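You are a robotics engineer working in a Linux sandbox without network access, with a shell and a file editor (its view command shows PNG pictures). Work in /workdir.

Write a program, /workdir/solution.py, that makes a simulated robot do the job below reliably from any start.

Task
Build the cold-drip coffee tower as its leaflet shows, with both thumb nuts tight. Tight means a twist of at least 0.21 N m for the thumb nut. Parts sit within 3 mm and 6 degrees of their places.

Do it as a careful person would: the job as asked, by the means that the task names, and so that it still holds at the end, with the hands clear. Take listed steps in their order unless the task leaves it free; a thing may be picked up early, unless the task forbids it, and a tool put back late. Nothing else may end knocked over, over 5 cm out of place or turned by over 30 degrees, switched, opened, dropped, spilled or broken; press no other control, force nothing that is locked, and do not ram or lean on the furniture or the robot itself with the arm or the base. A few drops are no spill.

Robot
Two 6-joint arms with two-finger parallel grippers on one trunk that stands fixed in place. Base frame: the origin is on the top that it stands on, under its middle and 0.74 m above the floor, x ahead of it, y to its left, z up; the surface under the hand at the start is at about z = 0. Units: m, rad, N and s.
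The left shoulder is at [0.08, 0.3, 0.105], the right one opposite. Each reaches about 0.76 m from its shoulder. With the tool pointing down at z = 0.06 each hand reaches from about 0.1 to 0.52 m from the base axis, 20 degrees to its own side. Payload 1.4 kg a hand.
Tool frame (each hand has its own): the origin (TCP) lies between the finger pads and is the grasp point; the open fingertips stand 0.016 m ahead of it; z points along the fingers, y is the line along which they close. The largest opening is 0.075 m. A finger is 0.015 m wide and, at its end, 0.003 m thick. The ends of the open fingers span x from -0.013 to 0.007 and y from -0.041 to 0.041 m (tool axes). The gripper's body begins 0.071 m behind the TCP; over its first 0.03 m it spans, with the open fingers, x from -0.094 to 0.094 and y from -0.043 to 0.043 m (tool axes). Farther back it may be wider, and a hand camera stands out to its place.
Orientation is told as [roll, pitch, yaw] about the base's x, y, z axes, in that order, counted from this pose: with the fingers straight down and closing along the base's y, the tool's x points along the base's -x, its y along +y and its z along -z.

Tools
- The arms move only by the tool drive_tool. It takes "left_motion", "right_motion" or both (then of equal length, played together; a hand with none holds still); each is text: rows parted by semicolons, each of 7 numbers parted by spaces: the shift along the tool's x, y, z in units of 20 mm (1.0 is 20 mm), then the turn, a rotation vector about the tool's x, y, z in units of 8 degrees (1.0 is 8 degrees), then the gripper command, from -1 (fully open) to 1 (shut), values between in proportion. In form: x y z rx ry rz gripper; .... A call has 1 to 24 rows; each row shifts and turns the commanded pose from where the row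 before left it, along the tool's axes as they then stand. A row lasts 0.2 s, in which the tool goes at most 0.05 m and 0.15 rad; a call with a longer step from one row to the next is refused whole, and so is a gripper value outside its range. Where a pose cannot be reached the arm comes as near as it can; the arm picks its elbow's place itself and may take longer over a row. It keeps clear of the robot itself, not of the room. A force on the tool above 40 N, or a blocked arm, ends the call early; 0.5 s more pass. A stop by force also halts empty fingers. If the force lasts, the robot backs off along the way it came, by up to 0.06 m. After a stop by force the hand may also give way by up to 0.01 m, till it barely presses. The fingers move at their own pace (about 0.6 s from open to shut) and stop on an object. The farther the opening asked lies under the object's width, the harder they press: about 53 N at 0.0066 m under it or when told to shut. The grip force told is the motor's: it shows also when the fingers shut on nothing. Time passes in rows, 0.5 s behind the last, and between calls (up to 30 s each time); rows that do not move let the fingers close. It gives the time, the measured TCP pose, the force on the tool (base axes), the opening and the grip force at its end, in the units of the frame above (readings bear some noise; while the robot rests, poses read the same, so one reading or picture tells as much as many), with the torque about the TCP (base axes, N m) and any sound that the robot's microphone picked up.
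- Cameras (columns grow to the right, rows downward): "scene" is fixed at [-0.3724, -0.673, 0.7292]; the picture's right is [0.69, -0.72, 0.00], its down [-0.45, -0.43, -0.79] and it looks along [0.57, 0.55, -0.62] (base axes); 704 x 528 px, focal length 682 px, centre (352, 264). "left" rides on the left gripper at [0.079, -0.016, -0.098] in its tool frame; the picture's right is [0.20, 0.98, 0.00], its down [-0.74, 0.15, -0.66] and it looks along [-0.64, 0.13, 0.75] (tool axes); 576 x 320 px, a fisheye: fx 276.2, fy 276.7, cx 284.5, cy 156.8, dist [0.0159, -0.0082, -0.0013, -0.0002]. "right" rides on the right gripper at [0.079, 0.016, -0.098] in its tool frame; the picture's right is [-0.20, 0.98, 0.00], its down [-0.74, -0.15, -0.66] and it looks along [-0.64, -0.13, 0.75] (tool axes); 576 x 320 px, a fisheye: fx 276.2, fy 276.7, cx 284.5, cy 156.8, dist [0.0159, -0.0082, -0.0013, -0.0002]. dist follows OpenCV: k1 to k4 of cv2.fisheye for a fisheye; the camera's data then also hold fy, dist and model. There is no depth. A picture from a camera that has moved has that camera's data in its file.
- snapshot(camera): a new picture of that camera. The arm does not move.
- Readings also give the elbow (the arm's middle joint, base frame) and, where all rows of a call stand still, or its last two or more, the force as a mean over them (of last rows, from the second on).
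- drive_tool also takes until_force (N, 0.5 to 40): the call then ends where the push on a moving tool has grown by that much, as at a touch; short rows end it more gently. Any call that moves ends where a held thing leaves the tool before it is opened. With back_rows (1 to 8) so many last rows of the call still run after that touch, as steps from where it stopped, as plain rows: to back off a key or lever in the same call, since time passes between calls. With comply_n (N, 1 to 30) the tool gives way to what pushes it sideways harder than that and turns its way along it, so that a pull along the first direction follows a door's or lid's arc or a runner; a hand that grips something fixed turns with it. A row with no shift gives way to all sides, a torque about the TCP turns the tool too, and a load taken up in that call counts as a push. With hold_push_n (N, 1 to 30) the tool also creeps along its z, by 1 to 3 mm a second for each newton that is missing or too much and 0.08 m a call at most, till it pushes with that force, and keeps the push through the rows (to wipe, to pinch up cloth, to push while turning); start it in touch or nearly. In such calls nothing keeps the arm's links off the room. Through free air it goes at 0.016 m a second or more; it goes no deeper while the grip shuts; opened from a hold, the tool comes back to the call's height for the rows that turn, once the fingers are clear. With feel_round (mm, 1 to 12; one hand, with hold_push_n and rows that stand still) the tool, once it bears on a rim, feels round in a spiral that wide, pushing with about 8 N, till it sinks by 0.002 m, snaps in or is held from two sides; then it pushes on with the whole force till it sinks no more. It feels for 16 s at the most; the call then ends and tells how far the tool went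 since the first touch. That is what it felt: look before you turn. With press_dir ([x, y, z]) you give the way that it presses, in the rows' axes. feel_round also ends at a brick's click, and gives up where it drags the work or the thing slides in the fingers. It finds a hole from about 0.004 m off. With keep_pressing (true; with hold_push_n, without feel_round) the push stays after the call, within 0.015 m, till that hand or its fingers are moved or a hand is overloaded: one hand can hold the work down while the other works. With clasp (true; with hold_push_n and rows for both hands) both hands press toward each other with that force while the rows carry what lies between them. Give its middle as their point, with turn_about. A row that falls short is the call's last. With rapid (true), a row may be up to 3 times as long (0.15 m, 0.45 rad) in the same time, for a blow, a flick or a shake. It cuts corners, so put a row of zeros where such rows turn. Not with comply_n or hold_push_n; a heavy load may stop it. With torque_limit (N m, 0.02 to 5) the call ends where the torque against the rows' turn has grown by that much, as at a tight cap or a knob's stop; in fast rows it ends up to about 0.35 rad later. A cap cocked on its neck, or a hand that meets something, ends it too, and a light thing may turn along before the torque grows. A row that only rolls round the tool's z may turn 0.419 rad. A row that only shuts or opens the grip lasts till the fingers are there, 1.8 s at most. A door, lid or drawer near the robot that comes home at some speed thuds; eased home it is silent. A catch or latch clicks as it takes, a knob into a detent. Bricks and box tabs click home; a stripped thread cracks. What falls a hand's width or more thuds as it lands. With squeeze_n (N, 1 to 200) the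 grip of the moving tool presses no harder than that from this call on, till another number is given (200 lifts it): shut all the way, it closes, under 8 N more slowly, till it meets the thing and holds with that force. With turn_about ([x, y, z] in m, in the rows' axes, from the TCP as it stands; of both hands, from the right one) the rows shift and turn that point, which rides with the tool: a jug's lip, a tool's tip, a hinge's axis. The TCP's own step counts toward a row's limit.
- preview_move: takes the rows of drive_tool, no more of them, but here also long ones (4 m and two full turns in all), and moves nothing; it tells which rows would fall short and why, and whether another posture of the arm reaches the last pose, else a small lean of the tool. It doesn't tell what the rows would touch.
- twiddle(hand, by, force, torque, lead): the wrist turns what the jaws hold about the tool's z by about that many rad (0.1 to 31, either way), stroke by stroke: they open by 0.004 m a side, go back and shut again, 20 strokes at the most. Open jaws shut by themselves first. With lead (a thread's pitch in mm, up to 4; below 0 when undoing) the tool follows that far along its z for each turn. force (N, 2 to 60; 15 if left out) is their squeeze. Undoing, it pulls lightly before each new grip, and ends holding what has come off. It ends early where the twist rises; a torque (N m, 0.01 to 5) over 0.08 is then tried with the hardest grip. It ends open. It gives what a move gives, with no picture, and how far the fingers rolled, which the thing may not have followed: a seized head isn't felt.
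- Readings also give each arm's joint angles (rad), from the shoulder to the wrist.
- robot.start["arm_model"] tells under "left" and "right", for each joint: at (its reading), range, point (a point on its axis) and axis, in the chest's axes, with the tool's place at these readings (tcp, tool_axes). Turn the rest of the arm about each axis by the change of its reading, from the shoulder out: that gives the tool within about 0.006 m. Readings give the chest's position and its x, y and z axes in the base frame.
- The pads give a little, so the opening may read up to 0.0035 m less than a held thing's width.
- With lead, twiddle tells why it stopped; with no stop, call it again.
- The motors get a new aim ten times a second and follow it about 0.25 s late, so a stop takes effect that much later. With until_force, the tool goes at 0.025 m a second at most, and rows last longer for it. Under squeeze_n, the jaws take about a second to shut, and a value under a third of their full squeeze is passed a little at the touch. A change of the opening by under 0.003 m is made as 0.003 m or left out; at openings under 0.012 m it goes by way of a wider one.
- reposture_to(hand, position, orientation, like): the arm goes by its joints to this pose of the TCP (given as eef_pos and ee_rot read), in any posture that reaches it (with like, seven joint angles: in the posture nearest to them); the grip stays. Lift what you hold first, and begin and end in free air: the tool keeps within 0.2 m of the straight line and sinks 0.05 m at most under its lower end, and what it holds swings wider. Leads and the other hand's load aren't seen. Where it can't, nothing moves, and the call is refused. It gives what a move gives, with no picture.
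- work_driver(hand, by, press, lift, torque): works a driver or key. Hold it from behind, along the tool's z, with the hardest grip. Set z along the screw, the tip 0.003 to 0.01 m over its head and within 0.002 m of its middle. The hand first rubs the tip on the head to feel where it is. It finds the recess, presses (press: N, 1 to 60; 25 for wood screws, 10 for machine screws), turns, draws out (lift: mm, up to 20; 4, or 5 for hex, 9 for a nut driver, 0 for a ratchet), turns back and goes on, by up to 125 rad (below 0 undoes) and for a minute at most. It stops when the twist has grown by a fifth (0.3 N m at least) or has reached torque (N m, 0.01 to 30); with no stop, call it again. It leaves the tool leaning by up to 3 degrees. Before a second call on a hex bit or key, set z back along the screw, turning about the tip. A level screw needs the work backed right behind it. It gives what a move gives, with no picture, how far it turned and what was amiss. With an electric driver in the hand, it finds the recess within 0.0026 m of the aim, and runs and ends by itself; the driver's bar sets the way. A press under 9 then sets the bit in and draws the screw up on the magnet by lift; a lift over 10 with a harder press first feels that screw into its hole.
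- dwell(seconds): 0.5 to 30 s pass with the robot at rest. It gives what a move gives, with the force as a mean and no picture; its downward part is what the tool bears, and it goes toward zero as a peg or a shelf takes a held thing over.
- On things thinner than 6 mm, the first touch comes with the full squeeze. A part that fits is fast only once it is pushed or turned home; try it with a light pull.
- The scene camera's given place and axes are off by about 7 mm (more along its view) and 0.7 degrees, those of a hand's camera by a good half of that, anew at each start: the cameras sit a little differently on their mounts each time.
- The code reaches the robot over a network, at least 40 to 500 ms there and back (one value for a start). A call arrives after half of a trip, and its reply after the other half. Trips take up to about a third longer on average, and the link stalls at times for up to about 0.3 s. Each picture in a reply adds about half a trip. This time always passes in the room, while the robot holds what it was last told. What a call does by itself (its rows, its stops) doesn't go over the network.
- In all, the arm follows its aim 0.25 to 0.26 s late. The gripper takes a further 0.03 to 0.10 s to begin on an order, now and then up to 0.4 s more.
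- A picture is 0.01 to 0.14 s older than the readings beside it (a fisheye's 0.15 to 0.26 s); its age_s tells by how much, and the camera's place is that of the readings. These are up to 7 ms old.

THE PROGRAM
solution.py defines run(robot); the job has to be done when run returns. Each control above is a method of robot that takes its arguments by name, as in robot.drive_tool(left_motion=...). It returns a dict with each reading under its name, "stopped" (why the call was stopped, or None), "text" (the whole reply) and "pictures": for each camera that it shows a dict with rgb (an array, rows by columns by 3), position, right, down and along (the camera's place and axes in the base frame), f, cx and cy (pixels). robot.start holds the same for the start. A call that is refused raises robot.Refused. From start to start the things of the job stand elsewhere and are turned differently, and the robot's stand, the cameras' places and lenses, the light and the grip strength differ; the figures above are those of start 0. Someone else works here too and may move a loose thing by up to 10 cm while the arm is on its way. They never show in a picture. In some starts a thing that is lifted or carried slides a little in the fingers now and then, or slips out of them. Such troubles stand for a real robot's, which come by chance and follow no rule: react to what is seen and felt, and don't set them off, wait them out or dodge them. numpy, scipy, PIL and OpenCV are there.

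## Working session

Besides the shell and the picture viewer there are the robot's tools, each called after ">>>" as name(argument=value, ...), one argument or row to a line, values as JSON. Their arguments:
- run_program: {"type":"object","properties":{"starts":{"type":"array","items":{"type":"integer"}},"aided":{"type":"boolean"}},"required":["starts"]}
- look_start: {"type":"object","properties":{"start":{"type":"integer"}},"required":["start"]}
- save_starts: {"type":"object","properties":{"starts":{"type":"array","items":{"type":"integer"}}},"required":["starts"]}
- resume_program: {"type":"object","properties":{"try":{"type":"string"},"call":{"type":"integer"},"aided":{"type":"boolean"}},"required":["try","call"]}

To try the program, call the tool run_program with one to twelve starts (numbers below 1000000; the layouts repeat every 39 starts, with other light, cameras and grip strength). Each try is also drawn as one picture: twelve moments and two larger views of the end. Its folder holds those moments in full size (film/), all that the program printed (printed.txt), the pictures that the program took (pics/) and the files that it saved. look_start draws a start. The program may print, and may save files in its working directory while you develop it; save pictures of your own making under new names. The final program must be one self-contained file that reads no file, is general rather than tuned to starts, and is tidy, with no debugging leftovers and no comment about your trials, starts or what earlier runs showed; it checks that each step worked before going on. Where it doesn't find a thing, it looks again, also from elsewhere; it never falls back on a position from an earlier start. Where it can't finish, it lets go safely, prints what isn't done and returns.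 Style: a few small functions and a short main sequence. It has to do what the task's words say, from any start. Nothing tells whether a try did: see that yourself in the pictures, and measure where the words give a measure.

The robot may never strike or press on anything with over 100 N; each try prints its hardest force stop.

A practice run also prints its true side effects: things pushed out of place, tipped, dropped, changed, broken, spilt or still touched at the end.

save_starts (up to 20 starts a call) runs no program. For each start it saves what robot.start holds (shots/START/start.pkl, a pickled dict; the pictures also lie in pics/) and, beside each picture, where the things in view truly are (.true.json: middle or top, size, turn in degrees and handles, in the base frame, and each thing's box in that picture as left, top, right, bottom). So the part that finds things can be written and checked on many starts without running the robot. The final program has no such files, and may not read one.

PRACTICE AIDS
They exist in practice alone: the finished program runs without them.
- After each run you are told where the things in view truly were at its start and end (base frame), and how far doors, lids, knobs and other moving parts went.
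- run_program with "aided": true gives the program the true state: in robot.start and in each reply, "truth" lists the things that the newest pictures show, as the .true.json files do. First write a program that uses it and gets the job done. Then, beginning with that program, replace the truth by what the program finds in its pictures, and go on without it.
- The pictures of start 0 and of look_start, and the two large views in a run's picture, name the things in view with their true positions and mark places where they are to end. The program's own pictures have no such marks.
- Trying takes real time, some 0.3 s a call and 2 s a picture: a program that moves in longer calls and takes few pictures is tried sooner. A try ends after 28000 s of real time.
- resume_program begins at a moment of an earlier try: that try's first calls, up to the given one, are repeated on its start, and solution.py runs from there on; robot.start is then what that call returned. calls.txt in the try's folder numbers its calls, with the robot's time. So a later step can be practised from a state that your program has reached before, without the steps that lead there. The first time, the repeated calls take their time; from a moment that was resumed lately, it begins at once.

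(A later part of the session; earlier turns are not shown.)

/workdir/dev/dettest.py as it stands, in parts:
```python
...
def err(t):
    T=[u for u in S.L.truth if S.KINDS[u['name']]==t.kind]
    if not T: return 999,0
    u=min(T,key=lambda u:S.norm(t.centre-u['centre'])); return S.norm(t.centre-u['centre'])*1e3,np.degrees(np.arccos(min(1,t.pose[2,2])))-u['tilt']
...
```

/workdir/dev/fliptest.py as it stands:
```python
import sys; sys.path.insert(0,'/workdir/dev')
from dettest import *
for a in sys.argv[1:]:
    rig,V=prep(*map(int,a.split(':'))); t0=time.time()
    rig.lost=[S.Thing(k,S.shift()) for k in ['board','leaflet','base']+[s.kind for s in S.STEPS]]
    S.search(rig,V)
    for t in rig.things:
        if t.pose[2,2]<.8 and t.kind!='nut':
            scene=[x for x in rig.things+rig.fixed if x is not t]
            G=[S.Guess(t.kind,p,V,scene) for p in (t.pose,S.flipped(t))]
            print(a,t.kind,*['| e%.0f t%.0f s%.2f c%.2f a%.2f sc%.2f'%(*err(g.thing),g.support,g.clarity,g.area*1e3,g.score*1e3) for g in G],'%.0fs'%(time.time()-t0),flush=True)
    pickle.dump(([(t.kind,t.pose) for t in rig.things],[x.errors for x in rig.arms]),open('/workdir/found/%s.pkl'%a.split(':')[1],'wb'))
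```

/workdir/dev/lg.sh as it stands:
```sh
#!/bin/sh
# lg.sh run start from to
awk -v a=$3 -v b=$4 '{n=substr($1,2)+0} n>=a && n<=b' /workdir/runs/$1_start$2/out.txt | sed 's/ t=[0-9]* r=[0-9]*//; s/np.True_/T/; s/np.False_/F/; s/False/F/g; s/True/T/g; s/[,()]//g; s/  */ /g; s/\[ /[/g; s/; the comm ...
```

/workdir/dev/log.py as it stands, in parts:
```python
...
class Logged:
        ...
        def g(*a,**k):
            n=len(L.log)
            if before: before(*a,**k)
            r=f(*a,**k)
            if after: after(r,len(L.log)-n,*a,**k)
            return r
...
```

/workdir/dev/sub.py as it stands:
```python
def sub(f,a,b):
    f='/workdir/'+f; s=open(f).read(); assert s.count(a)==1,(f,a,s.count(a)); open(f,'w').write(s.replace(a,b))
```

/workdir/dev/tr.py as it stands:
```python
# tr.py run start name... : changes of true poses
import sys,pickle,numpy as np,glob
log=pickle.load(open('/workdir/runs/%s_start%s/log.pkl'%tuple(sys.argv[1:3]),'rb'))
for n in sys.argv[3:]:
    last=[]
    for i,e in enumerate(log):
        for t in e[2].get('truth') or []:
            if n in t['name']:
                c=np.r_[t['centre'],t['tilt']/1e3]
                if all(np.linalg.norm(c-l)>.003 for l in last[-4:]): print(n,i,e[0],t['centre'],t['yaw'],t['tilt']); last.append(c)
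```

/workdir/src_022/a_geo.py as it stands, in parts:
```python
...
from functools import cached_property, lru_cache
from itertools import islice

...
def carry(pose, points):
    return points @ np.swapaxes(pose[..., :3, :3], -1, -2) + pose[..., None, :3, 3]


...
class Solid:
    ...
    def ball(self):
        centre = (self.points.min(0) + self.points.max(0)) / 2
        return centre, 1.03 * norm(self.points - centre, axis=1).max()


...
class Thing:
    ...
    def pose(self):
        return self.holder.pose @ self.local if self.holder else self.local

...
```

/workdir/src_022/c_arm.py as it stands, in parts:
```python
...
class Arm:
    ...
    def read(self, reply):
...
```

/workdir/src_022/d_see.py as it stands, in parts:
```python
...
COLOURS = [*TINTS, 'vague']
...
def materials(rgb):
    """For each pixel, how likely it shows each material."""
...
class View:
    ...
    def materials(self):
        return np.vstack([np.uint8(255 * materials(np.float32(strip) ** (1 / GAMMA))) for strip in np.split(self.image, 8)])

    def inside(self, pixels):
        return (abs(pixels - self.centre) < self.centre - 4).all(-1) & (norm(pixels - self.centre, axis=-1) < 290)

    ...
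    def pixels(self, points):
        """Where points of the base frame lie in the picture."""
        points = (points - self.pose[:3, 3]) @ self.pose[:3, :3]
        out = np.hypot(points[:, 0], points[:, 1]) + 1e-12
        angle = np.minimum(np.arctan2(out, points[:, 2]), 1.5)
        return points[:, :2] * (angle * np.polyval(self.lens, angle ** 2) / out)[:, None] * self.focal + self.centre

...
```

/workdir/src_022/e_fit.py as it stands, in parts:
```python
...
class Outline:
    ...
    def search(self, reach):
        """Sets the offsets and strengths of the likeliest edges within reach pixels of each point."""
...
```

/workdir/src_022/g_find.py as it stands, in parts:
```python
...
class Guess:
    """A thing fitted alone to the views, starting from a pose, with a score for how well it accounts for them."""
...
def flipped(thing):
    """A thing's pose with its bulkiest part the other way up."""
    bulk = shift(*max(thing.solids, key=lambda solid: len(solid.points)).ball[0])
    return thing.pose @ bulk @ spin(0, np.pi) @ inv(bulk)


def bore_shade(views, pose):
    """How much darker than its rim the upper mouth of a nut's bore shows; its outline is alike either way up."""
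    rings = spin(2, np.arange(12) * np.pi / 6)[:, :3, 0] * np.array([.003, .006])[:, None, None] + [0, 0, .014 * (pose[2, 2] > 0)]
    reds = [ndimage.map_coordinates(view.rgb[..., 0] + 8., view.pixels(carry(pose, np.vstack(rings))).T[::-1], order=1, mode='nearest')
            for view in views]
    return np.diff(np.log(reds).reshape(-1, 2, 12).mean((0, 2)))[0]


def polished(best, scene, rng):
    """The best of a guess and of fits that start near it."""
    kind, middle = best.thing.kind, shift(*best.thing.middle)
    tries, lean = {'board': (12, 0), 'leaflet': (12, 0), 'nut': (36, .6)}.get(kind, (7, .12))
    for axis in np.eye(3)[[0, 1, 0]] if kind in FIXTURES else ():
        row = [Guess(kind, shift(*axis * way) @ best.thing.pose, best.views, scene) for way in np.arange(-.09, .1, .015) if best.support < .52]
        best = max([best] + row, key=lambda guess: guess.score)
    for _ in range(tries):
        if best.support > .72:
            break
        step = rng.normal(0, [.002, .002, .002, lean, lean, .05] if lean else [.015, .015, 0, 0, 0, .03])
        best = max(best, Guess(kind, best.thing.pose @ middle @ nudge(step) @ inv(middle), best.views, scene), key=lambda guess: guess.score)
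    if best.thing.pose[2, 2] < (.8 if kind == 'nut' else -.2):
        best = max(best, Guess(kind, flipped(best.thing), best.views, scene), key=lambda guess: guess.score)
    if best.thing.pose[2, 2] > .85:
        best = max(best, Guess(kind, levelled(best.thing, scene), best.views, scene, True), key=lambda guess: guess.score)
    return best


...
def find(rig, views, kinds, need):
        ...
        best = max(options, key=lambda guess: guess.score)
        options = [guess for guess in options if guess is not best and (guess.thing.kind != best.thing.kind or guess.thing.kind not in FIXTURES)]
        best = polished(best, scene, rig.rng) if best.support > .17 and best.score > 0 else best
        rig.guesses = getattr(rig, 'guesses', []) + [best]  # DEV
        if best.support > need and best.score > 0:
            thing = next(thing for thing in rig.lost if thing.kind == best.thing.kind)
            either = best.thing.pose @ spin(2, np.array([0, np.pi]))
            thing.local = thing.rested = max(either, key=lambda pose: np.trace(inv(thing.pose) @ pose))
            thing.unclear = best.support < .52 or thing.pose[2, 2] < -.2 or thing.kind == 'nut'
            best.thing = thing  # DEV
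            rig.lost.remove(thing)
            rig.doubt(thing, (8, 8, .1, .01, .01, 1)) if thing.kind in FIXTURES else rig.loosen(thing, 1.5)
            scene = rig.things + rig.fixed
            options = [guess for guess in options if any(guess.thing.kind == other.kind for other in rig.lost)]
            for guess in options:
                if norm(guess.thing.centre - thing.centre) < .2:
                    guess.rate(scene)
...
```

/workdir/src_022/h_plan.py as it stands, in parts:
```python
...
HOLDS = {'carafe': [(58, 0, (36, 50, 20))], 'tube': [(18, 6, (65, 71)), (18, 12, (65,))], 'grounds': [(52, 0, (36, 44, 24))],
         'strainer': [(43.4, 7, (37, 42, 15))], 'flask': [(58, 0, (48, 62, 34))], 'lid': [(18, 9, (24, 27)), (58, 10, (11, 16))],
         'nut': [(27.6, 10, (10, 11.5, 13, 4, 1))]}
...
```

View /tmp/a.png

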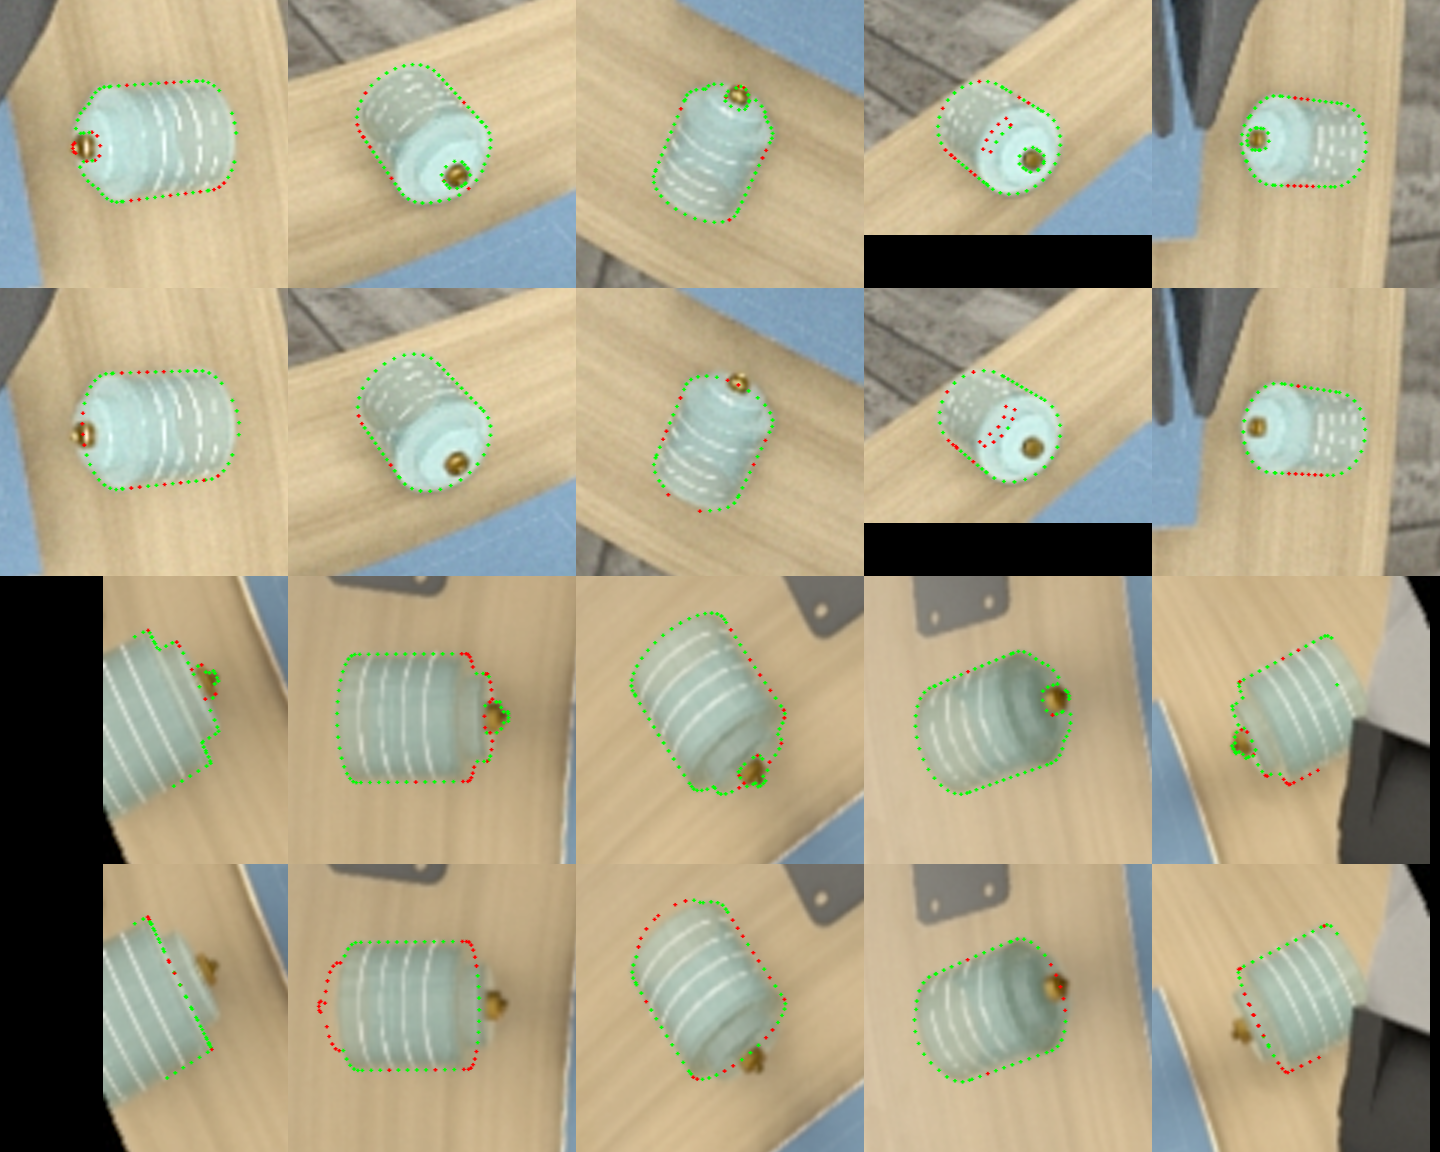

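```bash
cd /workdir && grep -n "class Round" -A22 src/a_geo.py | head -60; grep -n "class Thing" -A25 src/a_geo.py; grep -h "REVIEW\|CENTRE" runs/022_start217/out.txt | cut -c1-700; cat dev/sub.py
```

```text
142:class Round(Solid):
143-    """A cylinder along z with an optional bore, given in mm."""
144-
145-    def __init__(self, colour, radius, low, high, bore=0., x=0.):
146-        self.colour = colour
147-        self.radius, self.low, self.high, self.bore, self.x = np.array([radius, low, high, bore, x]) * MM
148-        levels = np.linspace(self.low, self.high, 2 + int((high - low) / 8))
149-        self.points = np.vstack([self.circle(self.radius, z, 8 * MM)[0] for z in levels])
150-
151-    def circle(self, radius, z, gap):
152-        angle = np.linspace(0, 2 * np.pi, 4 * max(2, int(1.6 * radius / gap)), endpoint=False)
153-        cos, sin = np.cos(angle), np.sin(angle)
154-        return np.array([self.x + radius * cos, radius * sin, z + 0 * cos]).T, np.array([-sin, cos, 0 * cos]).T
155-
156-    def distance(self, points):
157-        out = np.hypot(points[:, 0] - self.x, points[:, 1])
158-        side = np.maximum(out - self.radius, self.bore - out if self.bore else -1)
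159-        end = np.maximum(self.low - points[:, 2], points[:, 2] - self.high)
160-        return np.where((side > 0) & (end > 0), np.hypot(side, end), np.maximum(side, end))
161-
162-    def hit(self, eye, rays):
163-        flat = eye[:2] - [self.x, 0]
164-        a, b, c = (rays[:, :2] ** 2).sum(1) + 1e-12, rays[:, :2] @ flat, flat @ flat
229:class Thing:
230-    """Solids that move as one. The pose is in the base frame, or in the tool's while an arm holds it."""
231-
232-    def __init__(self, kind, pose, solids=None):
233-        self.kind, self.local, self.holder = kind, pose, None
234-        self.rested, self.missed, self.unclear = None, 0, False
235-        self.solids = solids or SHAPES[kind]
236-        self.points = np.vstack([solid.points for solid in self.solids])
237-        self.middle = (self.points.min(0) + self.points.max(0)) / 2
238-        self.radius = 1.03 * norm(self.points - self.middle, axis=1).max()
239-
240-    @property
241-    def pose(self):
242-        return self.holder.pose @ self.local if self.holder else self.local
243-
244-    @property
245-    def centre(self):
246-        return carry(self.pose, self.middle[None])[0]
247-
248-    def distance(self, points):
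249-        inside = carry(inv(self.pose), points)
250-        return np.min([solid.distance(inside) for solid in self.solids], 0)
251-
252-    def meet(self, eye, rays):
253-        """How far rays in the thing's own frame go till they meet it, and the colour there."""
254-        reach, colour = np.full(len(rays), np.inf), np.full(len(rays), -1)
[1287 t=2365 r=5928] REVIEW None carafe [-0.4  1.3  0.9] m0; tube [-0.6  0.4  0.6] m0; tube [0.3 0.6 0.6] m0; shelf [-0.1  0.9  0.7] m0; grounds [-0.8  3.4 -0.1] m0; strainer [-0.4  2.9 -0.1] m0; tube [0.  0.1 0.9] m0; tube [ 0.7 -0.3  0.4] m0; shelf [ 0.2 -0.1  0.1] m0; nut [-0.2  0.  -7.6] m0; nut [ 0.   0.2 -7.6] m0; flask [-1.4  0.3  0.4] m0; lid [-1.3 -0.1 -0.3] m0
[1287 t=2365 r=5928] CENTRE grounds [-0.8  3.4] true[0.1 2.8] strainer [-0.4  2.9] true[-0.5  4.6]
[1306 t=2413 r=5995]  CENTRED grounds [-0.3 -0.1] true[-0.1 -0.4] strainer [-0.3  3.1] true[-0.7  1.4]
[1324 t=2487 r=6071] REVIEW None carafe [-0.2  1.5  0.8] m0; tube [-0.4  0.8  0.4] m0; tube [0.3 0.6 0.5] m0; shelf [0.  0.7 0.4] m0; grounds [-0.2 -0.8  0.7] m0; strainer [-0.7  2.1 -0.3] m0; tube [0.  0.6 0.7] m0; tube [0.2 0.2 0.5] m0; shelf [0.  0.1 0.4] m0; nut [-0.4 -0.3 -7.5] m0; nut [ 0.   0.2 -7.2] m0; flask [-1.5  0.8  0.5] m0; lid [-1.7 -0.1 -0.2] m0
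[1324 t=2487 r=6071] CENTRE flask [-1.5  0.8] true[-0.5  0.5] lid [-1.7 -0.1] true[-1.   0.2]
[1343 t=2526 r=6147]  CENTRED flask [1.  0.8] true[1.2 1. ] lid [0.7 0.5] true[1.5 0.9]
[1359 t=2588 r=6213] REVIEW None carafe [-0.3  1.5  0.6] m0; tube [-0.5  0.6  0.2] m0; tube [0.3 0.5 0.5] m0; shelf [0.1 0.7 0.5] m0; grounds [-0.4 -0.5  0.5] m0; strainer [-0.2  1.9 -0.1] m0; tube [-0.1  0.5  0.6] m0; tube [0.3 0.1 0.7] m0; shelf [-0.2 -0.3  0.1] m0; nut [-0.5 -0.3 -7.4] m0; nut [-0.   0.3 -7.1] m0; flask [1.1 1.1 3.9] m0; lid [0.6 0.5 0. ] m0
[1359 t=2588 r=6213] CENTRE grounds [-0.4 -0.5] true[-0.2 -0.3] strainer [-0.2  1.9] true[-0.9  1.4]
[1376 t=2617 r=6291]  CENTRED grounds [0.  0.1] true[ 0.7 -0. ] strainer [-0.5  1.6] true[0.3 0.8]
[1396 t=2693 r=6388] REVIEW None carafe [-0.3  1.4  0.7] m0; tube [-0.5  0.3  0.3] m0; tube [0.3 0.4 0.4] m0; shelf [0.  0.6 0.5] m0; grounds [-0.1  0.1  0.8] m0; strainer [-0.3  0.4 -0.6] m0; tube [-0.2  0.1  0.6] m0; tube [ 0.1 -0.1  0.8] m0; shelf [-0.2  0.1  0.3] m0; nut [-0.7 -0.2 -7.5] m0; nut [ 0.1 -0.3 -7.3] m0; flask [1.2 1.  4.3] m0; lid [1.1 0.6 0.1] m0
def sub(f,a,b):
    f='/workdir/'+f; s=open(f).read(); assert s.count(a)==1,(f,a,s.count(a)); open(f,'w').write(s.replace(a,b))
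```

```bash
cd /workdir && python3 - <<'E'
import re,glob,numpy as np
Z=[]
for f in sorted(glob.glob('runs/02[012]_*/out.txt')):
    L=open(f).read().split('\n')
    for i,l in enumerate(L):
        if ' ENTER ' in l and 'slide miss' in L[i+2]:
            m=re.search(r'slide miss \[([^\]]*)\]',L[i+2]); Z.append((float(m.group(1).split()[2]),f[5:18],l.split('ENTER')[1].split()[0],L[i+2].split('F')[1]))
Z.sort(); print(len(Z),np.percentile([z[0] for z in Z],[0,5,50,95,99])); print(*Z[-8:],sep='\n')
E
```

```text
429 [-11.7   -4.62  -1.3    1.9    3.96]
(3.3, '022_start217/', 'lid', ' [-0.5, 4.5, 4.8]')
(3.4, '020_start124/', 'tube', ' [1.3, -6.3, 3.8]')
(3.6, '022_start219/', 'shelf', ' [3.5, 3.5, 3.5]')
(4.1, '020_start145/', 'tube', ' [1.3, -3.3, 4.2]')
(4.2, '022_start228/', 'tube', ' [2.6, -5.9, 4.3]')
(4.8, '020_start149/', 'tube', ' [4.9, -1.0, 4.1]')
(15.4, '022_start199/', 'lid', ' [5.2, -0.3, 7.9]')
(17.5, '022_start199/', 'lid', ' [3.6, 0.2, 7.6]')
```

```bash
cd /workdir && for s in 204 219 207 212 202; do grep -n "PRINT Setback" runs/022_start$s/out.txt | cut -c1-100; done; grep -h "REVIEW" runs/022_start204/out.txt | cut -c1-700; python3 dev/tr.py 022 204 nut | tail -22
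```

```text
313:[464 t=917 r=2007] PRINT Setback at the nut: a pose is out of reach. 
321:[473 t=942 r=2064] PRINT Setback at the nut: the nut did not go in. 
319:[475 t=813 r=1853] PRINT Setback at the shelf: the hand does not get to the shelf. 
271:[393 t=705 r=1622] PRINT Setback at the shelf: the hand does not get to the shelf. 
178:[260 t=443 r=1222] PRINT Setback at the strainer: no clear way for the right arm. 
509:[661 t=1188 r=2958] PRINT Setback at the nut: no way to take the nut. 
511:[661 t=1188 r=2960] PRINT Setback at the nut: no way to take the nut. 
513:[661 t=1188 r=2962] PRINT Setback at the nut: no way to take the nut. 
[1068 t=2138 r=5268] REVIEW None carafe [-0.4 -1.3  0.8] m0; tube [-0.1  0.3  0.2] m0; tube [-0.3 -0.3  0.5] m0; shelf [-0.6  0.1  0.3] m0; grounds [-0.4 -0.2  0.5] m0; strainer [ 0.1 -0.4  0.3] m0; tube [-0.8  0.3  0.4] m0; tube [-0.4 -0.4  0.5] m0; shelf [-0.6 -0.6  0.6] m0; nut [-0.5 -0.3 -7.5] m0; nut [ 0.2 -0.3 -7.2] m0; flask [ 0.8 -0.1  0.3] m0; lid [ 1.7  0.1 -0.1] m0
nut 490 drive_tool [0.3, 0.264, 0.251] 92.0 3
nut 494 drive_tool [0.3, 0.265, 0.233] 92.0 2
nut 496 drive_tool [0.299, 0.267, 0.238] 92.0 1
nut 497 drive_tool [0.187, 0.086, 0.017] -66.0 0
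nut 497 drive_tool [0.299, 0.267, 0.242] 92.0 0
nut 499 snapshot [0.299, 0.265, 0.236] 92.0 2
nut 505 drive_tool [0.3, 0.267, 0.235] 92.0 0
nut 509 drive_tool [0.3, 0.266, 0.245] 92.0 1
nut 510 drive_tool [0.187, 0.086, 0.017] -66.0 0
nut 514 drive_tool [0.301, 0.265, 0.237] 92.0 0
nut 518 drive_tool [0.3, 0.265, 0.241] 92.0 0
nut 523 drive_tool [0.3, 0.265, 0.23] 92.0 0
nut 605 drive_tool [0.3, 0.266, 0.227] -70.0 0
nut 606 drive_tool [0.187, 0.086, 0.017] -66.0 0
nut 661 drive_tool [0.3, 0.266, 0.224] -161.0 0
nut 747 drive_tool [0.185, 0.092, 0.049] -62.0 1
nut 749 drive_tool [0.294, 0.119, 0.253] -46.0 1
nut 753 drive_tool [0.296, 0.117, 0.24] -45.0 1
nut 763 drive_tool [0.298, 0.116, 0.23] -45.0 0
nut 763 drive_tool [0.301, 0.266, 0.223] 82.0 0
nut 836 drive_tool [0.298, 0.116, 0.227] 123.0 0
nut 892 drive_tool [0.298, 0.116, 0.224] 33.0 0
```

```bash
cd /workdir && cat src/h_plan.py src/j_nuts.py
```

```text
# ---------------------------------------------------------------- planning

# The leaflet's steps. In mm on the base: where a part goes, the height at which it rests, the height at
# which it begins to fit closely, and how far it may slide home by itself; then the part that centres it.
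Step = namedtuple('Step', 'kind x seat rim drop within')
STEPS = [Step('carafe', 0, 25, 28, 0, None),
         Step('tube', -75, 25, 219, 45, None), Step('tube', 75, 25, 219, 45, None),
         Step('shelf', 0, 105, 219, 30, None),
         Step('grounds', 0, 99, 115, 0, None), Step('strainer', 0, 119.5, 153, 12, 'grounds'),
         Step('tube', -75, 115, 219, 20, None), Step('tube', 75, 115, 219, 20, None),
         Step('shelf', 0, 195, 219, 0, None),
         Step('nut', -75, 213, 219, 0, None), Step('nut', 75, 213, 219, 0, None),
         Step('flask', 0, 184.5, 194.5, 0, None), Step('lid', 0, 256, 263, 0, 'flask')]
# Ways to hold round parts, the best first. In mm: their width, the point of the fingers that meets their axis, and its heights.
HOLDS = {'carafe': [(58, 0, (36, 50, 20))], 'tube': [(18, 6, (65, 71)), (18, 12, (65,))], 'grounds': [(52, 0, (36, 44, 24))],
         'strainer': [(43.4, 7, (37, 42, 15))], 'flask': [(58, 0, (48, 62, 34))], 'lid': [(18, 9, (24, 27)), (58, 10, (11, 16))],
         'nut': [(27.6, 10, (10, 11.5, 13, 4, 1))]}
UP = np.array([0, 0, 1.])


class Seat(Thing):
    """A part as it would rest on the base or on the board."""

    def __init__(self, kind, holder, local, rim=0., drop=0.):
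        super().__init__(kind, local)
        self.holder, self.rim, self.drop = holder, rim, drop

    def above(self, height):
        """The shift that raises a pose square off the holder."""
        return shift(*self.holder.pose[:3, 2] * height)


def off_axis(rig, thing):
    """The x and y of a thing on the base."""
    return (inv(rig.one('base').pose) @ thing.pose)[:2, 3]


def seat_of(rig, step):
    x, y = off_axis(rig, rig.one(step.within)) / 2 if step.within else (step.x * MM, 0)
    return Seat(step.kind, rig.one('base'), shift(x, y, step.seat * MM), (step.rim - step.seat) * MM, step.drop * MM)


def free_seats(rig, thing, attitudes):
    """Places on the board with room all round, where a part can rest in one of some attitudes."""
    board, seats = rig.one('board'), []
    others = [other for other in rig.things if other not in (thing, board)] + [Thing('board', board.pose, board.solids[2:])]
    for x, y, yaw, which in rig.rng.uniform([-.15, -.41, -np.pi, 0], [.15, .41, np.pi, len(attitudes)], (3000, 4)):
        local = shift(x, y) @ spin(2, yaw) @ attitudes[int(which)] @ shift(*-thing.middle)
        points = carry(local, thing.points)
        seat = Seat(thing.kind, board, shift(z=.01 - points[:, 2].min()) @ local)
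        points = carry(seat.pose, thing.points[::3]) if (abs(points[:, :2]) < [.158, .42]).all() else None
        if points is not None and min(other.distance(points).min() for other in others) > .025:
            seats.append(seat)
            if len(seats) == 40:
                break
    return seats


def attitudes(kind):
    """The ways in which a part rests safely: the flask only lying, flat parts only upright."""
    return [spin(1, np.pi / 2)] if kind == 'flask' else [shift()] + [spin(1, np.pi / 2)] * (kind not in ('shelf', 'lid'))


def grasps(kind):
    """Tool poses in a part's own frame, with their costs, for each width between the fingers."""
    if kind == 'shelf':
        arms = [(x, 0, heading) for x in (46, 57) for heading in (0, np.pi)]
        ring = [(28.7 * np.cos(a), 28.7 * np.sin(a), a + side * np.pi / 2) for a in np.arange(50, 131, 10) * DEG for side in (-1, 1)]
        sets = [(28, 10, (10, 12), arms, 0), (16, 10, (10, 12), ring, 1)]
    else:
        sets = [(*hold, [(0, 0, 0)], 6 * rank) for rank, hold in enumerate(HOLDS[kind])]
    for width, depth, heights, spots, cost in sets:
        options = [(shift(x * MM, y * MM, z * MM) @ pointing(heading, tilt * DEG) @ shift(MM, 0, -depth * MM),
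                    cost + abs(z / heights[0] - 1) * 3 + (tilt / 70) ** 2 + np.clip(-tilt / 15, 0, 3))
                   for x, y, heading in spots for z in heights for tilt in [*range(-100, 101, 5), *range(110, 151, 5), *range(-150, -109, 5)]]
        yield width * MM, *map(np.array, zip(*options))


def turns(kind):
    """The turns about its axis that leave a part as it is."""
    return spin(2, np.arange(0, 360, 180 if kind == 'shelf' else 10) * DEG)


def spread(width):
    """The opening that clears a part."""
    return min(OPEN, width + (.013 if width < .017 else .02))


def backed(poses, distance):
    """Tool poses drawn back and up."""
    return shift(*np.moveaxis(distance * unit(UP - poses[..., :3, 2]), -1, 0)) @ poses


def tighter(space, poses, ease):
    """Lowers the ease of each way, which is 0 where it is blocked, to what these tool poses on it leave."""
    ease, open_ = ease.copy(), ease > 0
    q = solve(space.arm.stand, poses[open_])
    ease[open_] = np.minimum(ease[open_], np.maximum(np.minimum(space(q) / .003, (space.arm.slack(q) - .035) / .08), 0))
    return ease


def strain(ease):
    return np.where(ease > 0, 3 * np.exp(-ease), np.inf)


def pick_costs(space, tools, lift=.035):
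    """What it costs to come to each tool pose, and to lift a part from there."""
    ease = np.full(tools.shape[:-2], 9.)
    for poses in tools, backed(tools, .02), backed(tools, .05), shift(z=lift) @ tools:
        ease = tighter(space, poses, ease)
    return strain(ease)


def put_costs(space, tools, seat):
    """What it costs to lower a part to each tool pose at its seat, and how far above it to let go."""
    ease, best, drop = np.full(tools.shape[:-2], 9.), np.full(tools.shape[:-2], np.inf), np.zeros(tools.shape[:-2])
    top = seat.rim + .02
    for height in np.r_[np.linspace(top, seat.drop, 2 + int(top / .035))[:-1], np.linspace(seat.drop, 0, 1 + int(seat.drop / .0059))]:
        poses = seat.above(height) @ tools
        ease = tighter(space, poses, ease)
        if height <= seat.drop:
            cost = strain(tighter(space, backed(poses, .045), tighter(space, backed(poses, .02), ease))) + height / .012
            best, drop = np.minimum(best, cost), np.where(cost < best, height, drop)
    return best, drop


def lone_space(rig, arm, *openings, skip=()):
    """The room of an empty hand while the other arm is parked."""
    other = rig.other(arm)
    things = [thing for thing in rig.things if thing is not arm.held and thing not in skip]
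    return Space(arm, things + [rig.mast] + other.things(mirrored(other, PARK), SHUT), openings, caution=rig.caution)


Grasp = namedtuple('Grasp', 'cost arm thing pose width')


def best_grasps(rig, things, seat, skip=()):
    """For each of the things, the cheapest way to take it such that it can be put in the seat; cheapest first."""
    best = {thing: Grasp(np.inf, None, thing, None, None) for thing in things}
    near = [thing for thing in things if norm(thing.centre - seat.centre) < .06]
    for arm in rig.arms:
        for width, poses, costs in grasps(seat.kind):
            turned = turns(seat.kind)[:, None] @ poses
            costs = costs + put_costs(lone_space(rig, arm, width, spread(width), skip=[*skip, *near]), seat.pose @ turned, seat)[0].min(0)
            turned, costs = turned[:, costs < np.inf], costs[costs < np.inf]
            for thing in things if len(costs) else ():
                total = costs + pick_costs(lone_space(rig, arm, spread(width), skip=skip), thing.pose @ turned)
                total += rig.rng.uniform(0, rig.setbacks, total.shape)
                index = np.unravel_index(total.argmin(), total.shape)
                if total[index] < best[thing].cost:
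                    best[thing] = Grasp(total[index], arm, thing, turned[index], width)
    return sorted(best.values(), key=lambda grasp: grasp.cost)


def easiest_grasp(rig, thing, in_place=False):
    """The cheapest way to take a part, or only to get barely open fingers round it where it is to stay."""
    options = []
    for arm in rig.arms:
        for width, poses, costs in grasps(thing.kind):
            turned = turns(thing.kind)[:, None] @ poses
            space = lone_space(rig, arm, width + .012, skip=[thing]) if in_place else lone_space(rig, arm, spread(width))
            total = costs + pick_costs(space, thing.pose @ turned, 0 if in_place else .035)
            options.append(Grasp(total.min(), arm, thing, turned.reshape(-1, 4, 4)[total.argmin()], width))
    return min(options, key=lambda grasp: grasp.cost)


def detour(rig, things, seat):
    """For a part that cannot go straight to its seat: a grasp, and a place to set it down and take it anew.

    A part that is upside down is turned over as far as a hand can lean.
    """
    within_reach = [thing for thing in things if easiest_grasp(rig, thing).cost < np.inf]
    thing = rig.rng.choice(within_reach or things)
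    lean, halfway = np.arccos(np.clip(thing.pose[2, 2], -1, 1)), (thing.centre + seat.centre) / 2
    for limit in (12, 12, 30, 30, np.inf) if within_reach else ():
        onward = best_grasps(rig, free_seats(rig, thing, [spin(1, lean - 80 * DEG)] if lean > 2.2 else attitudes(thing.kind)), seat, [thing])
        onward.sort(key=lambda grasp: 2 * min(grasp.cost, 30) + norm(grasp.thing.centre - halfway) / .1)
        for stopover in [grasp.thing for grasp in onward if grasp.cost <= limit]:
            grasp = best_grasps(rig, [thing], stopover)[0]
            if grasp.cost < np.inf:
                return grasp, stopover
    if not rig.caution:
        rig.lose(thing)
    raise Cramped('no way to take the %s' % seat.kind)


def vantage(rig, arm, points, keep_clear=(), across=UP, slope=.45):
    """Joint angles from which an arm's camera has a good view of some points, best at right angles to a line."""
    count, rng, middle = 20000, rig.rng, np.mean(points, 0)
    sight = unit(np.c_[rng.uniform(-.85, .85, count), rng.uniform(-.42, .15, count), np.ones(count)])
    reach = rng.uniform(.12, .42, count)
    tools = shift(*middle) @ pointing(rng.uniform(-np.pi, np.pi, count), rng.uniform(-.9, 1.1, count)) @ spin(0, rng.normal(0, .35, count))
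    tools = tools @ shift(*-carry(arm.camera, sight * reach[:, None]).T)
    q, cameras = solve(arm.stand, tools), tools @ arm.camera
    seen, lines = carry(inv(cameras), np.array(points)), unit(middle - cameras[:, :3, 3])
    cost = reach / .06 + ((lines[:, 2] + slope) / .27) ** 2 + np.nan_to_num(abs(q - arm.q).max(1))
    cost += 7 * (unit(lines[:, :2]) @ unit(across[:2])) ** 2
    cost += 3 * (abs(seen[..., :2]) > seen[..., 2:] * [1.2, .5]).any(-1).sum(1)
    order, space = np.argsort(cost), rig.space(arm, more=keep_clear)
    order = order[arm.slack(q[order]) > .06]
    order = np.array(list(islice((i for some in np.array_split(order, 60) for i in some[space(q[some]) > .012]), 50)))
    screens = [thing for thing in rig.things if thing.kind not in FIXTURES] + rig.other(arm).things()
    for i in order:
        eye, own = cameras[i, :3, 3], Thing('hand', tools[i], hand(arm.side, 4))
        rays = np.vstack([point + np.outer(np.linspace(.03, norm(eye - point) - .025, 30), unit(eye - point)) for point in points])
        gaps = np.min([thing.distance(rays) for thing in screens + [own]], 0).reshape(len(points), -1).min(1)
        cost[i] += 5 * np.clip(1 - gaps / .008, 0, 1).sum()
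    return q[order[cost[order].argmin()]] if len(order) else mirrored(arm, PARK)


# ---------------------------------------------------------------- the thumb nuts

NUT, PITCH, SEATED = .0276, .00125, .205
# The twist as read includes up to 0.17 N m of the joints' friction: readings for a nut that is seated, tight, and more than tight.
SNUG, ENOUGH, PLENTY = .25, .4, .5
CLOCK = spin(2, -np.arange(0, 360, 5) * DEG)


def longest(good):
    """The length and start of the longest unbroken run in a cycle."""
    return max((np.argmin(np.r_[np.roll(good, -i), False]), i) for i in range(len(good)))


def on_rod(nut, height=None):
    """The frame of a nut on its rod, square with the base."""
    return nut.holder.pose @ shift(.075 * np.sign(nut.local[0, 3]), 0, height or nut.local[2, 3])


def sweep(rig, nut):
    """For a long clockwise stroke round a nut: its angle, the arm and its first tool pose in the nut's frame.

    The hands cannot point straight down at that height, so they lean and swing round the rod.
    The less they lean, the better their cameras see the nut.
    """
    options = []
    for arm in rig.arms:
        space = lone_space(rig, arm, NUT, NUT + .014, skip=[nut])
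        for tilt in range(35, 70, 5):
            tools, ease = CLOCK @ shift(z=.0135) @ pointing(0, tilt * DEG) @ shift(MM, 0, -.01), np.full(len(CLOCK), 9.)
            for poses in on_rod(nut) @ tools, on_rod(nut, SEATED + .002) @ tools, backed(on_rod(nut) @ tools, .025):
                ease = tighter(space, poses, ease)
            length, start = longest(ease > .5)
            merit = (length - 1) * (1 - (tilt / 70 - .4) ** 2) * rig.rng.uniform(1, 1 + rig.setbacks / 3)
            options.append((merit, (length - 1) * 5 * DEG, arm, tools[start]))
    return max(options, key=lambda option: option[0])[1:]


def twist_on(arm, nut):
    return arm.torque[2] + np.cross((arm.pose - on_rod(nut))[:3, 3], arm.force)[2]


def twirl(rig, arm, nut, path):
    """Turns a nut quickly; gives its twist up to SNUG, which it has also if it has worked out of the fingers."""
    rig.follow(arm, path, pace=1.25, free=False)
    return min(twist_on(arm, nut), SNUG) if arm.width > .02 else SNUG


def wring(rig, arm, nut, path):
    """Turns a nut slowly, till the twist is plenty or grows no more; gives its peak."""
    aims, twists = arm.aims(paced(path, .3)), [0]
    for i in range(0, len(aims), 4):
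        rig.drive({arm: aims[i:i + 4]})
        twists.append(twist_on(arm, nut))
        if twists[-1] > PLENTY or twists[-2] > max(ENOUGH, twists[-1] - .03):
            break
    rig.relax()
    rig.twists = twists  # DEV
    return max(twists)


def stroke(rig, arm, nut, angle, firm):
    """Grips a nut, turns it and lets go; gives the twist. A firm stroke presses the tower down meanwhile."""
    rig.grip(arm, 0, squeeze_n=200 if firm else 15)
    if abs(arm.width + .0015 - NUT) > .004:
        raise Trouble('the nut is not between the fingers')
    axis, before, angles = on_rod(nut), arm.pose, np.linspace(0, min(angle, 1.2) if firm else angle, 40)
    sink = PITCH * angles / (2 * np.pi) + firm * np.minimum(.02 * angles, .004)
    path, twist = arm.within_reach(solve(arm.stand, axis @ shift(z=-sink) @ spin(2, -angles) @ inv(axis) @ before)), SNUG
    with suppress(Stopped):
        twist = (wring if firm else twirl)(rig, arm, nut, path)
    turned = -step_of(inv(axis) @ arm.pose @ inv(before) @ axis)[5]
    rig.turned = turned  # DEV
    rig.grip(arm, NUT + .014)
    nut.local = shift(z=-PITCH * turned / (2 * np.pi)) @ nut.local
    rig.doubt(nut, (.05, .05, .15, .1, .1, .1))
    rig.doubt(nut.holder, np.multiply(JOGGED, 1 + firm))
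    rig.look(arm)
    return twist


def screw(rig, nut):
    """Runs a nut down its thread with a light grip, then turns it firmly till two strokes have found it tight."""
    angle, arm, start = sweep(rig, nut)
    if angle < 15 * DEG:
        raise Cramped('no room to turn the nut')
    park(rig, rig.other(arm))
    rig.travel(arm, solve(arm.stand, backed(on_rod(nut) @ start, .025)), NUT + .014)
    rig.look(arm)
    twists, free_turn = [0], (nut.local[2, 3] - SEATED) / PITCH * 2 * np.pi
    for turned in np.arange(0, 1.2 * free_turn + 20, angle):
        rig.slide(arm, on_rod(nut) @ start, pace=1.25)
        rig.look(arm)
        confirm(rig, nut.holder)
        rig.creep(arm, on_rod(nut) @ start, [(on_rod(nut) @ start)[:3, 3]], .0012)
        firm = nut.local[2, 3] < SEATED + .0013 or turned > 1.1 * free_turn or twists[-1] >= SNUG
        twists.append(stroke(rig, arm, nut, angle, firm))
        if min(twists[-2:]) > ENOUGH or min(twists[-4:]) > ENOUGH - .05:
            rig.retreat(arm, .025)
            return nut
    raise Trouble('the nut does not get tight')
```

```bash
cd /workdir && dev/lg.sh 022 204 440 523 170 | grep -v "grip\|creep 0"; echo; dev/lg.sh 022 219 462 476 170; echo;  dev/lg.sh 022 207 380 394 170; echo; dev/lg.sh 022 212 252 262 170
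```

```text
[444] look rl nut 153/0.49 err[4.1 2.3 1.7] tilt 4.1/1 | at [-74.2 -2.3 232.8] lean [3.1 -2.7] | base 46/0.47 err[3.8 2.3 0.5] tilt 0.1/0 yaw -90.0/-90.0
[445] slide miss [-1.5 -0.1 -5.1] F [-3.0 -9.5 -5.9]
[449] creep 4 miss [[1.7 -1.5 -4.0]]
[451] look rl nut 166/0.51 err[3.5 2.1 1.6] tilt 0.5/6 | at [-73.8 0.6 219.7] lean [0.5 -0.2] | base 36/0.43 err[3.9 2.3 0.5] tilt 0.1/0 yaw -90.1/-90.0
[455] creep 4 miss [[0.4 -0.7 -2.8]]
[457] look rl nut 191/0.48 err[4. 2.6 2.1] tilt 0.8/6 | at [-74.4 0.1 219.2] lean [0.9 0.1] | base 36/0.44 err[3.9 2.2 0.5] tilt 0.1/0 yaw -90.1/-90.0
[458] slide miss [-0.8 -0.5 7. ] F [1.9 7.3 7.3]
[460] look rl nut 167/0.47 err[3.6 2.3 2.5] tilt 1.8/6 | at [-75.5 0. 215.5] lean [1.3 -1.3] | base 26/0.41 err[3.8 2. 0.5] tilt 0.1/0 yaw -90.0/-90.0
[461] slide miss [0.7 -3.3 -8.1] F [-3.4 -8.7 -6.2]
[464] look rl nut 209/0.46 err[4.2 2.3 1.4] tilt 1.3/7 | at [-71.2 -1.1 223.7] lean [0.3 -1.3] | base 49/0.50 err[4.2 1.8 0.4] tilt 0.2/0 yaw -90.1/-90.0
[464] PRINT Setback at the nut: a pose is out of reach. 
[464] RECOVER 1
[464] SET DOWN
[468] look r nut 144/0.51 err[5.5 0.2 1.7] tilt 89.4/97
[469] slide miss [0.6 -0.1 2.4] F [1.1 -1.7 4.7]
[469] RELEASE off [1.4 -0.4 0.5 -0.1 0.1 -0.4]
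[473] look lr nut 78/0.72 err[5.1 -0.4 1.3] tilt 87.7/90
[473] PRINT Setback at the nut: the nut did not go in. 
[473] RECOVER 2
[474] TAKE nut right cost 2.4 at [9.9181 -0. 13.1223] t 75
[476] look r nut 88/0.59 err[4.9 -0.2 0.6] tilt 87.2/90
[478] look r nut 119/0.54 err[5.6 -0.4 0.4] tilt 83.4/90
[479] slide miss [1.1 0.1 -0.3] F [1.1 -0.7 2.1]
[480] look r nut 123/0.48 err[5.6 -0.4 -0.1] tilt 83.2/90
[481] slide miss [1.1 0.3 -0. ] F [1.5 -0.4 1.8]
[484] creep 3 miss [[-0.2 0.5 0.7]]
[485] look r nut 161/0.58 err[5.4 -0.1 0.1] tilt 84.6/90
[487] slide miss [1. -1.2 0.8] F [-0.8 0.3 -3.7]
[488] look r nut 103/0.64 err[5.4 -0. 1.2] tilt 87.9/90
[488] held off plan [-0.2 0.0 0.6 -0.1 4.7 0.1]
[488] ENTER nut drop 0.0
[493] look rl nut 125/0.63 err[3.8 1.8 0.3] tilt 2.2/3 | at [-73.4 -0.7 231.5] lean [-2.1 0.9] | base 27/0.50 err[3.5 2.2 0.2] tilt 0.2/0 yaw -90.2/-90.0
[494] slide miss [0.3 -1.2 -7.2] F [3.4 6.4 1.0]
[498] creep 4 miss [[-1.0 -0.7 -2.9]]
[500] look rl nut 75/0.65 err[3.3 1.5 0.5] tilt 0.6/2 | at [-74.3 -1.2 218.7] lean [-0.5 -0.1] | base 22/0.55 err[3.4 2.1 0.3] tilt 0.0/0 yaw -90.2/-90.0
[502] creep 2 miss [[0.1 0.4 0.5]]
[504] look rl nut 76/0.38 err[3.4 1.9 -1.3] tilt 0.4/0 | at [-75.9 -0.3 222.9] lean [0.2 -0.4] | base 29/0.45 err[3.5 1.9 0.3] tilt 0.0/0 yaw -90.2/-90.0
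[505] slide miss [0.1 1.7 8.6] F [-1.3 -2.9 4.6]
[507] look rl nut 67/0.67 err[4. 1.8 0.6] tilt 1.0/0 | at [-76.6 0.1 217.9] lean [1. -0.7] | base 20/0.53 err[3.9 2.2 0.3] tilt 0.2/0 yaw -90.5/-91.0
[508] slide miss [1.1 -1.2 -4.2] F [-1.0 -0.9 -4.0]
[512] look rl nut 69/0.65 err[3.5 1.9 1.2] tilt 0.1/0 | at [-76.2 0.9 229.7] lean [-0.1 0.2] | base 108/0.77 err[4.3 1.9 0.9] tilt 0.1/0 yaw -90.4/-91.0
[513] slide miss [0.5 1.3 3.2] F [3.8 6.3 1.8]
[514] creep 1 miss [[-0.1 0.1 -1.7]]
[516] look rl nut 72/0.66 err[4.4 1.6 1.6] tilt 0.2/0 | at [-74.9 0.8 220. ] lean [-0.3 0.2] | base 103/0.79 err[4.2 1.8 0.9] tilt 0.1/0 yaw -90.4/-91.0
[520] creep 4 miss [[-0.9 -0.3 -1.0]]
[522] look rl nut 74/0.57 err[3.9 1.4 1.5] tilt 0.1/0 | at [-74.6 -0.6 222. ] lean [-0.1 0. ] | base 106/0.77 err[4.2 1.9 1. ] tilt 0.1/0 yaw -90.4/-91.0
[523] slide miss [-0. 0.7 4.9] F [-0.9 -3.2 4.3]

[462] grip r 48.0 -> 48.1 0.1
[465] look r shelf 133/0.84 err[2.3 -6.9 -0.6] tilt 0.3/0 yaw -153.3/-152.0
[467] look r shelf 167/0.82 err[2.4 -7.2 -0.6] tilt 0.3/0 yaw -153.2/-152.0
[468] slide miss [0.9 -4.5 -1.8] F [-2.2 0.0 1.1]
[469] creep 1 miss [[1.5 -0.9 -0.5]]
[470] look r shelf 167/0.81 err[2.4 -7.1 -0.6] tilt 0.3/0 yaw -153.2/-152.0
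[471] slide miss [0.2 -1.2 1.3] F [-1.3 -0.1 3.8]
[475] creep 4 miss [[0.8 2.5 5.3]]
[475] PRINT Setback at the shelf: the hand does not get to the shelf. 
[475] RECOVER 2
[476] TAKE shelf right cost 4.1 at [64.1939 -0. 19.0177] t 40

[380] grip r 29.0 -> 29.4 0.0
[383] look r shelf 56/0.84 err[7. -2.8 -0.3] tilt 0.2/0 yaw -47.8/-47.0
[385] look r shelf 180/0.78 err[7.1 -2.8 -0.4] tilt 0.2/0 yaw -47.7/-47.0
[386] slide miss [1.1 -1.7 -0.9] F [-1.3 -2.4 1.5]
[387] creep 1 miss [[1.5 0.5 0.1]]
[388] look r shelf 190/0.78 err[7. -2.8 -0.4] tilt 0.1/0 yaw -47.7/-47.0
[389] slide miss [2.9 2.4 5.9] F [-3.0 -9.3 -1.0]
[393] creep 4 miss [[-0.7 3.3 4.2]]
[393] PRINT Setback at the shelf: the hand does not get to the shelf. 
[393] RECOVER 1

[252] look l strainer 110/0.58 err[0.8 -6.6 0.2] tilt 0.1/0
[253] slide miss [1.3 -0.3 0.8] F [-0.3 -1.5 2.5]
[254] creep 1 miss [[-0.5 -0.1 -1.2]]
[255] look l strainer 134/0.60 err[0.7 -6.5 0.4] tilt 0.2/0
[256] grip l 0.0 -> 41.3 55.4
[257] slide miss [0.4 1.3 -1.4] F [-0.1 -0.5 -3.7]
[258] look l strainer 110/0.77 err[1.2 -6.6 0.4] tilt 1.3/0
[258] held off plan [-1.9 0.0 -1.8 0.2 0.7 -0.1]
[258] ENTER strainer drop 0.012
[260] PRINT Setback at the strainer: no clear way for the right arm. 
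[260] RECOVER 1
[260] ENTER strainer drop 0.012
```

```bash
cd /workdir && export OMP_NUM_THREADS=1 OPENBLAS_NUM_THREADS=1 && head -22 src/a_geo.py && python3 - <<'E'
import sys; sys.path.insert(0,'dev')
from sub import sub
sub('src/g_find.py','''def bore_shade(''','''def coloured(guess):
    """How well the pictures show the solids of a guess in their colours; the small ones count as much as the large."""
    shares = [0]
    for view, solid in product(guess.views, guess.thing.solids):
        spots = view.pixels(carry(guess.thing.pose, .7 * solid.points + .3 * solid.ball[0]))
        column, row = spots[view.inside(spots)].round().astype(int).T
        shares.append(view.materials[row, column, COLOURS.index(solid.colour)].sum() / len(spots))
    return np.mean(shares)


def bore_shade(''')
sub('src/g_find.py','''    if best.thing.pose[2, 2] < (.8 if kind == 'nut' else -.2):
        best = max(best, Guess(kind, flipped(best.thing), best.views, scene), key=lambda guess: guess.score)''','''    if best.thing.pose[2, 2] < .8 and kind in HOLDS:
        best = max(best, Guess(kind, flipped(best.thing), best.views, scene), key=lambda guess: guess.score * coloured(guess))''')
sub('src/g_find.py',"thing.pose[2, 2] < -.2 or thing.kind == 'nut'","thing.pose[2, 2] < .8 or thing.kind == 'nut'")
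sub('src/a_geo.py','import islice','import islice, product')
sub('dev/fliptest.py',"sc%.2f'%(*err(g.thing),g.support,g.clarity,g.area*1e3,g.score*1e3)","sc%.2f col%.0f'%(*err(g.thing),g.support,g.clarity,g.area*1e3,g.score*1e3,S.coloured(g))")
sub('dev/fliptest.py'," and t.kind!='nut'","")
E
(python3 dev/fliptest.py 22:199 22:212 21:165 21:162 > /tmp/f1.txt 2>&1 &  python3 dev/fliptest.py 22:219 21:160 21:180 18:62 > /tmp/f2.txt 2>&1; wait); cat /tmp/f1.txt /tmp/f2.txt
```

```text
"""Builds the cold-drip coffee tower of the leaflet with two arms and their hand cameras.

A survey calibrates the arms and finds the parts. A Kalman filter then keeps the arms' errors and
every pose up to date from the outlines seen in each picture, and each step is planned against
those poses, carried out and checked by eye. Poses are 4 x 4 matrices; units are m, rad and N.
"""
from collections import namedtuple
from contextlib import suppress
from functools import cached_property, lru_cache
from itertools import islice

import cv2
import numpy as np
from scipy import ndimage, sparse
from scipy.linalg import block_diag
from scipy.optimize import nnls
from scipy.spatial import ConvexHull
from scipy.spatial.transform import Rotation

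MM = 1e-3
DEG = np.pi / 180
norm = np.linalg.norm
22:199 flask | e6 t1 s0.67 c0.65 a2.65 sc1.75 col160 | e17 t-4 s0.64 c0.59 a2.61 sc1.67 col101 72s
22:212 grounds | e5 t-2 s0.58 c0.53 a1.98 sc1.12 col216 | e19 t-0 s0.39 c0.37 a1.41 sc0.54 col148 70s
21:165 nut | e11 t47 s0.62 c0.61 a0.22 sc0.13 col176 | e9 t23 s0.60 c0.60 a0.22 sc0.13 col127 81s
21:162 flask | e10 t0 s0.67 c0.64 a3.15 sc2.10 col115 | e28 t-1 s0.45 c0.43 a2.59 sc1.17 col85 70s
22:219 flask | e11 t1 s0.66 c0.64 a2.15 sc1.41 col159 | e31 t-2 s0.52 c0.48 a2.53 sc1.31 col97 71s
21:160 flask | e5 t2 s0.61 c0.59 a2.44 sc1.48 col147 | e18 t-4 s0.60 c0.55 a2.37 sc1.29 col98 74s
21:180 flask | e11 t1 s0.62 c0.61 a2.01 sc1.24 col150 | e31 t-2 s0.51 c0.49 a2.39 sc1.20 col90 69s
18:62 grounds | e5 t-0 s0.61 c0.58 a1.89 sc1.15 col200 | e13 t41 s0.39 c0.38 a1.28 sc0.35 col136 69s
```

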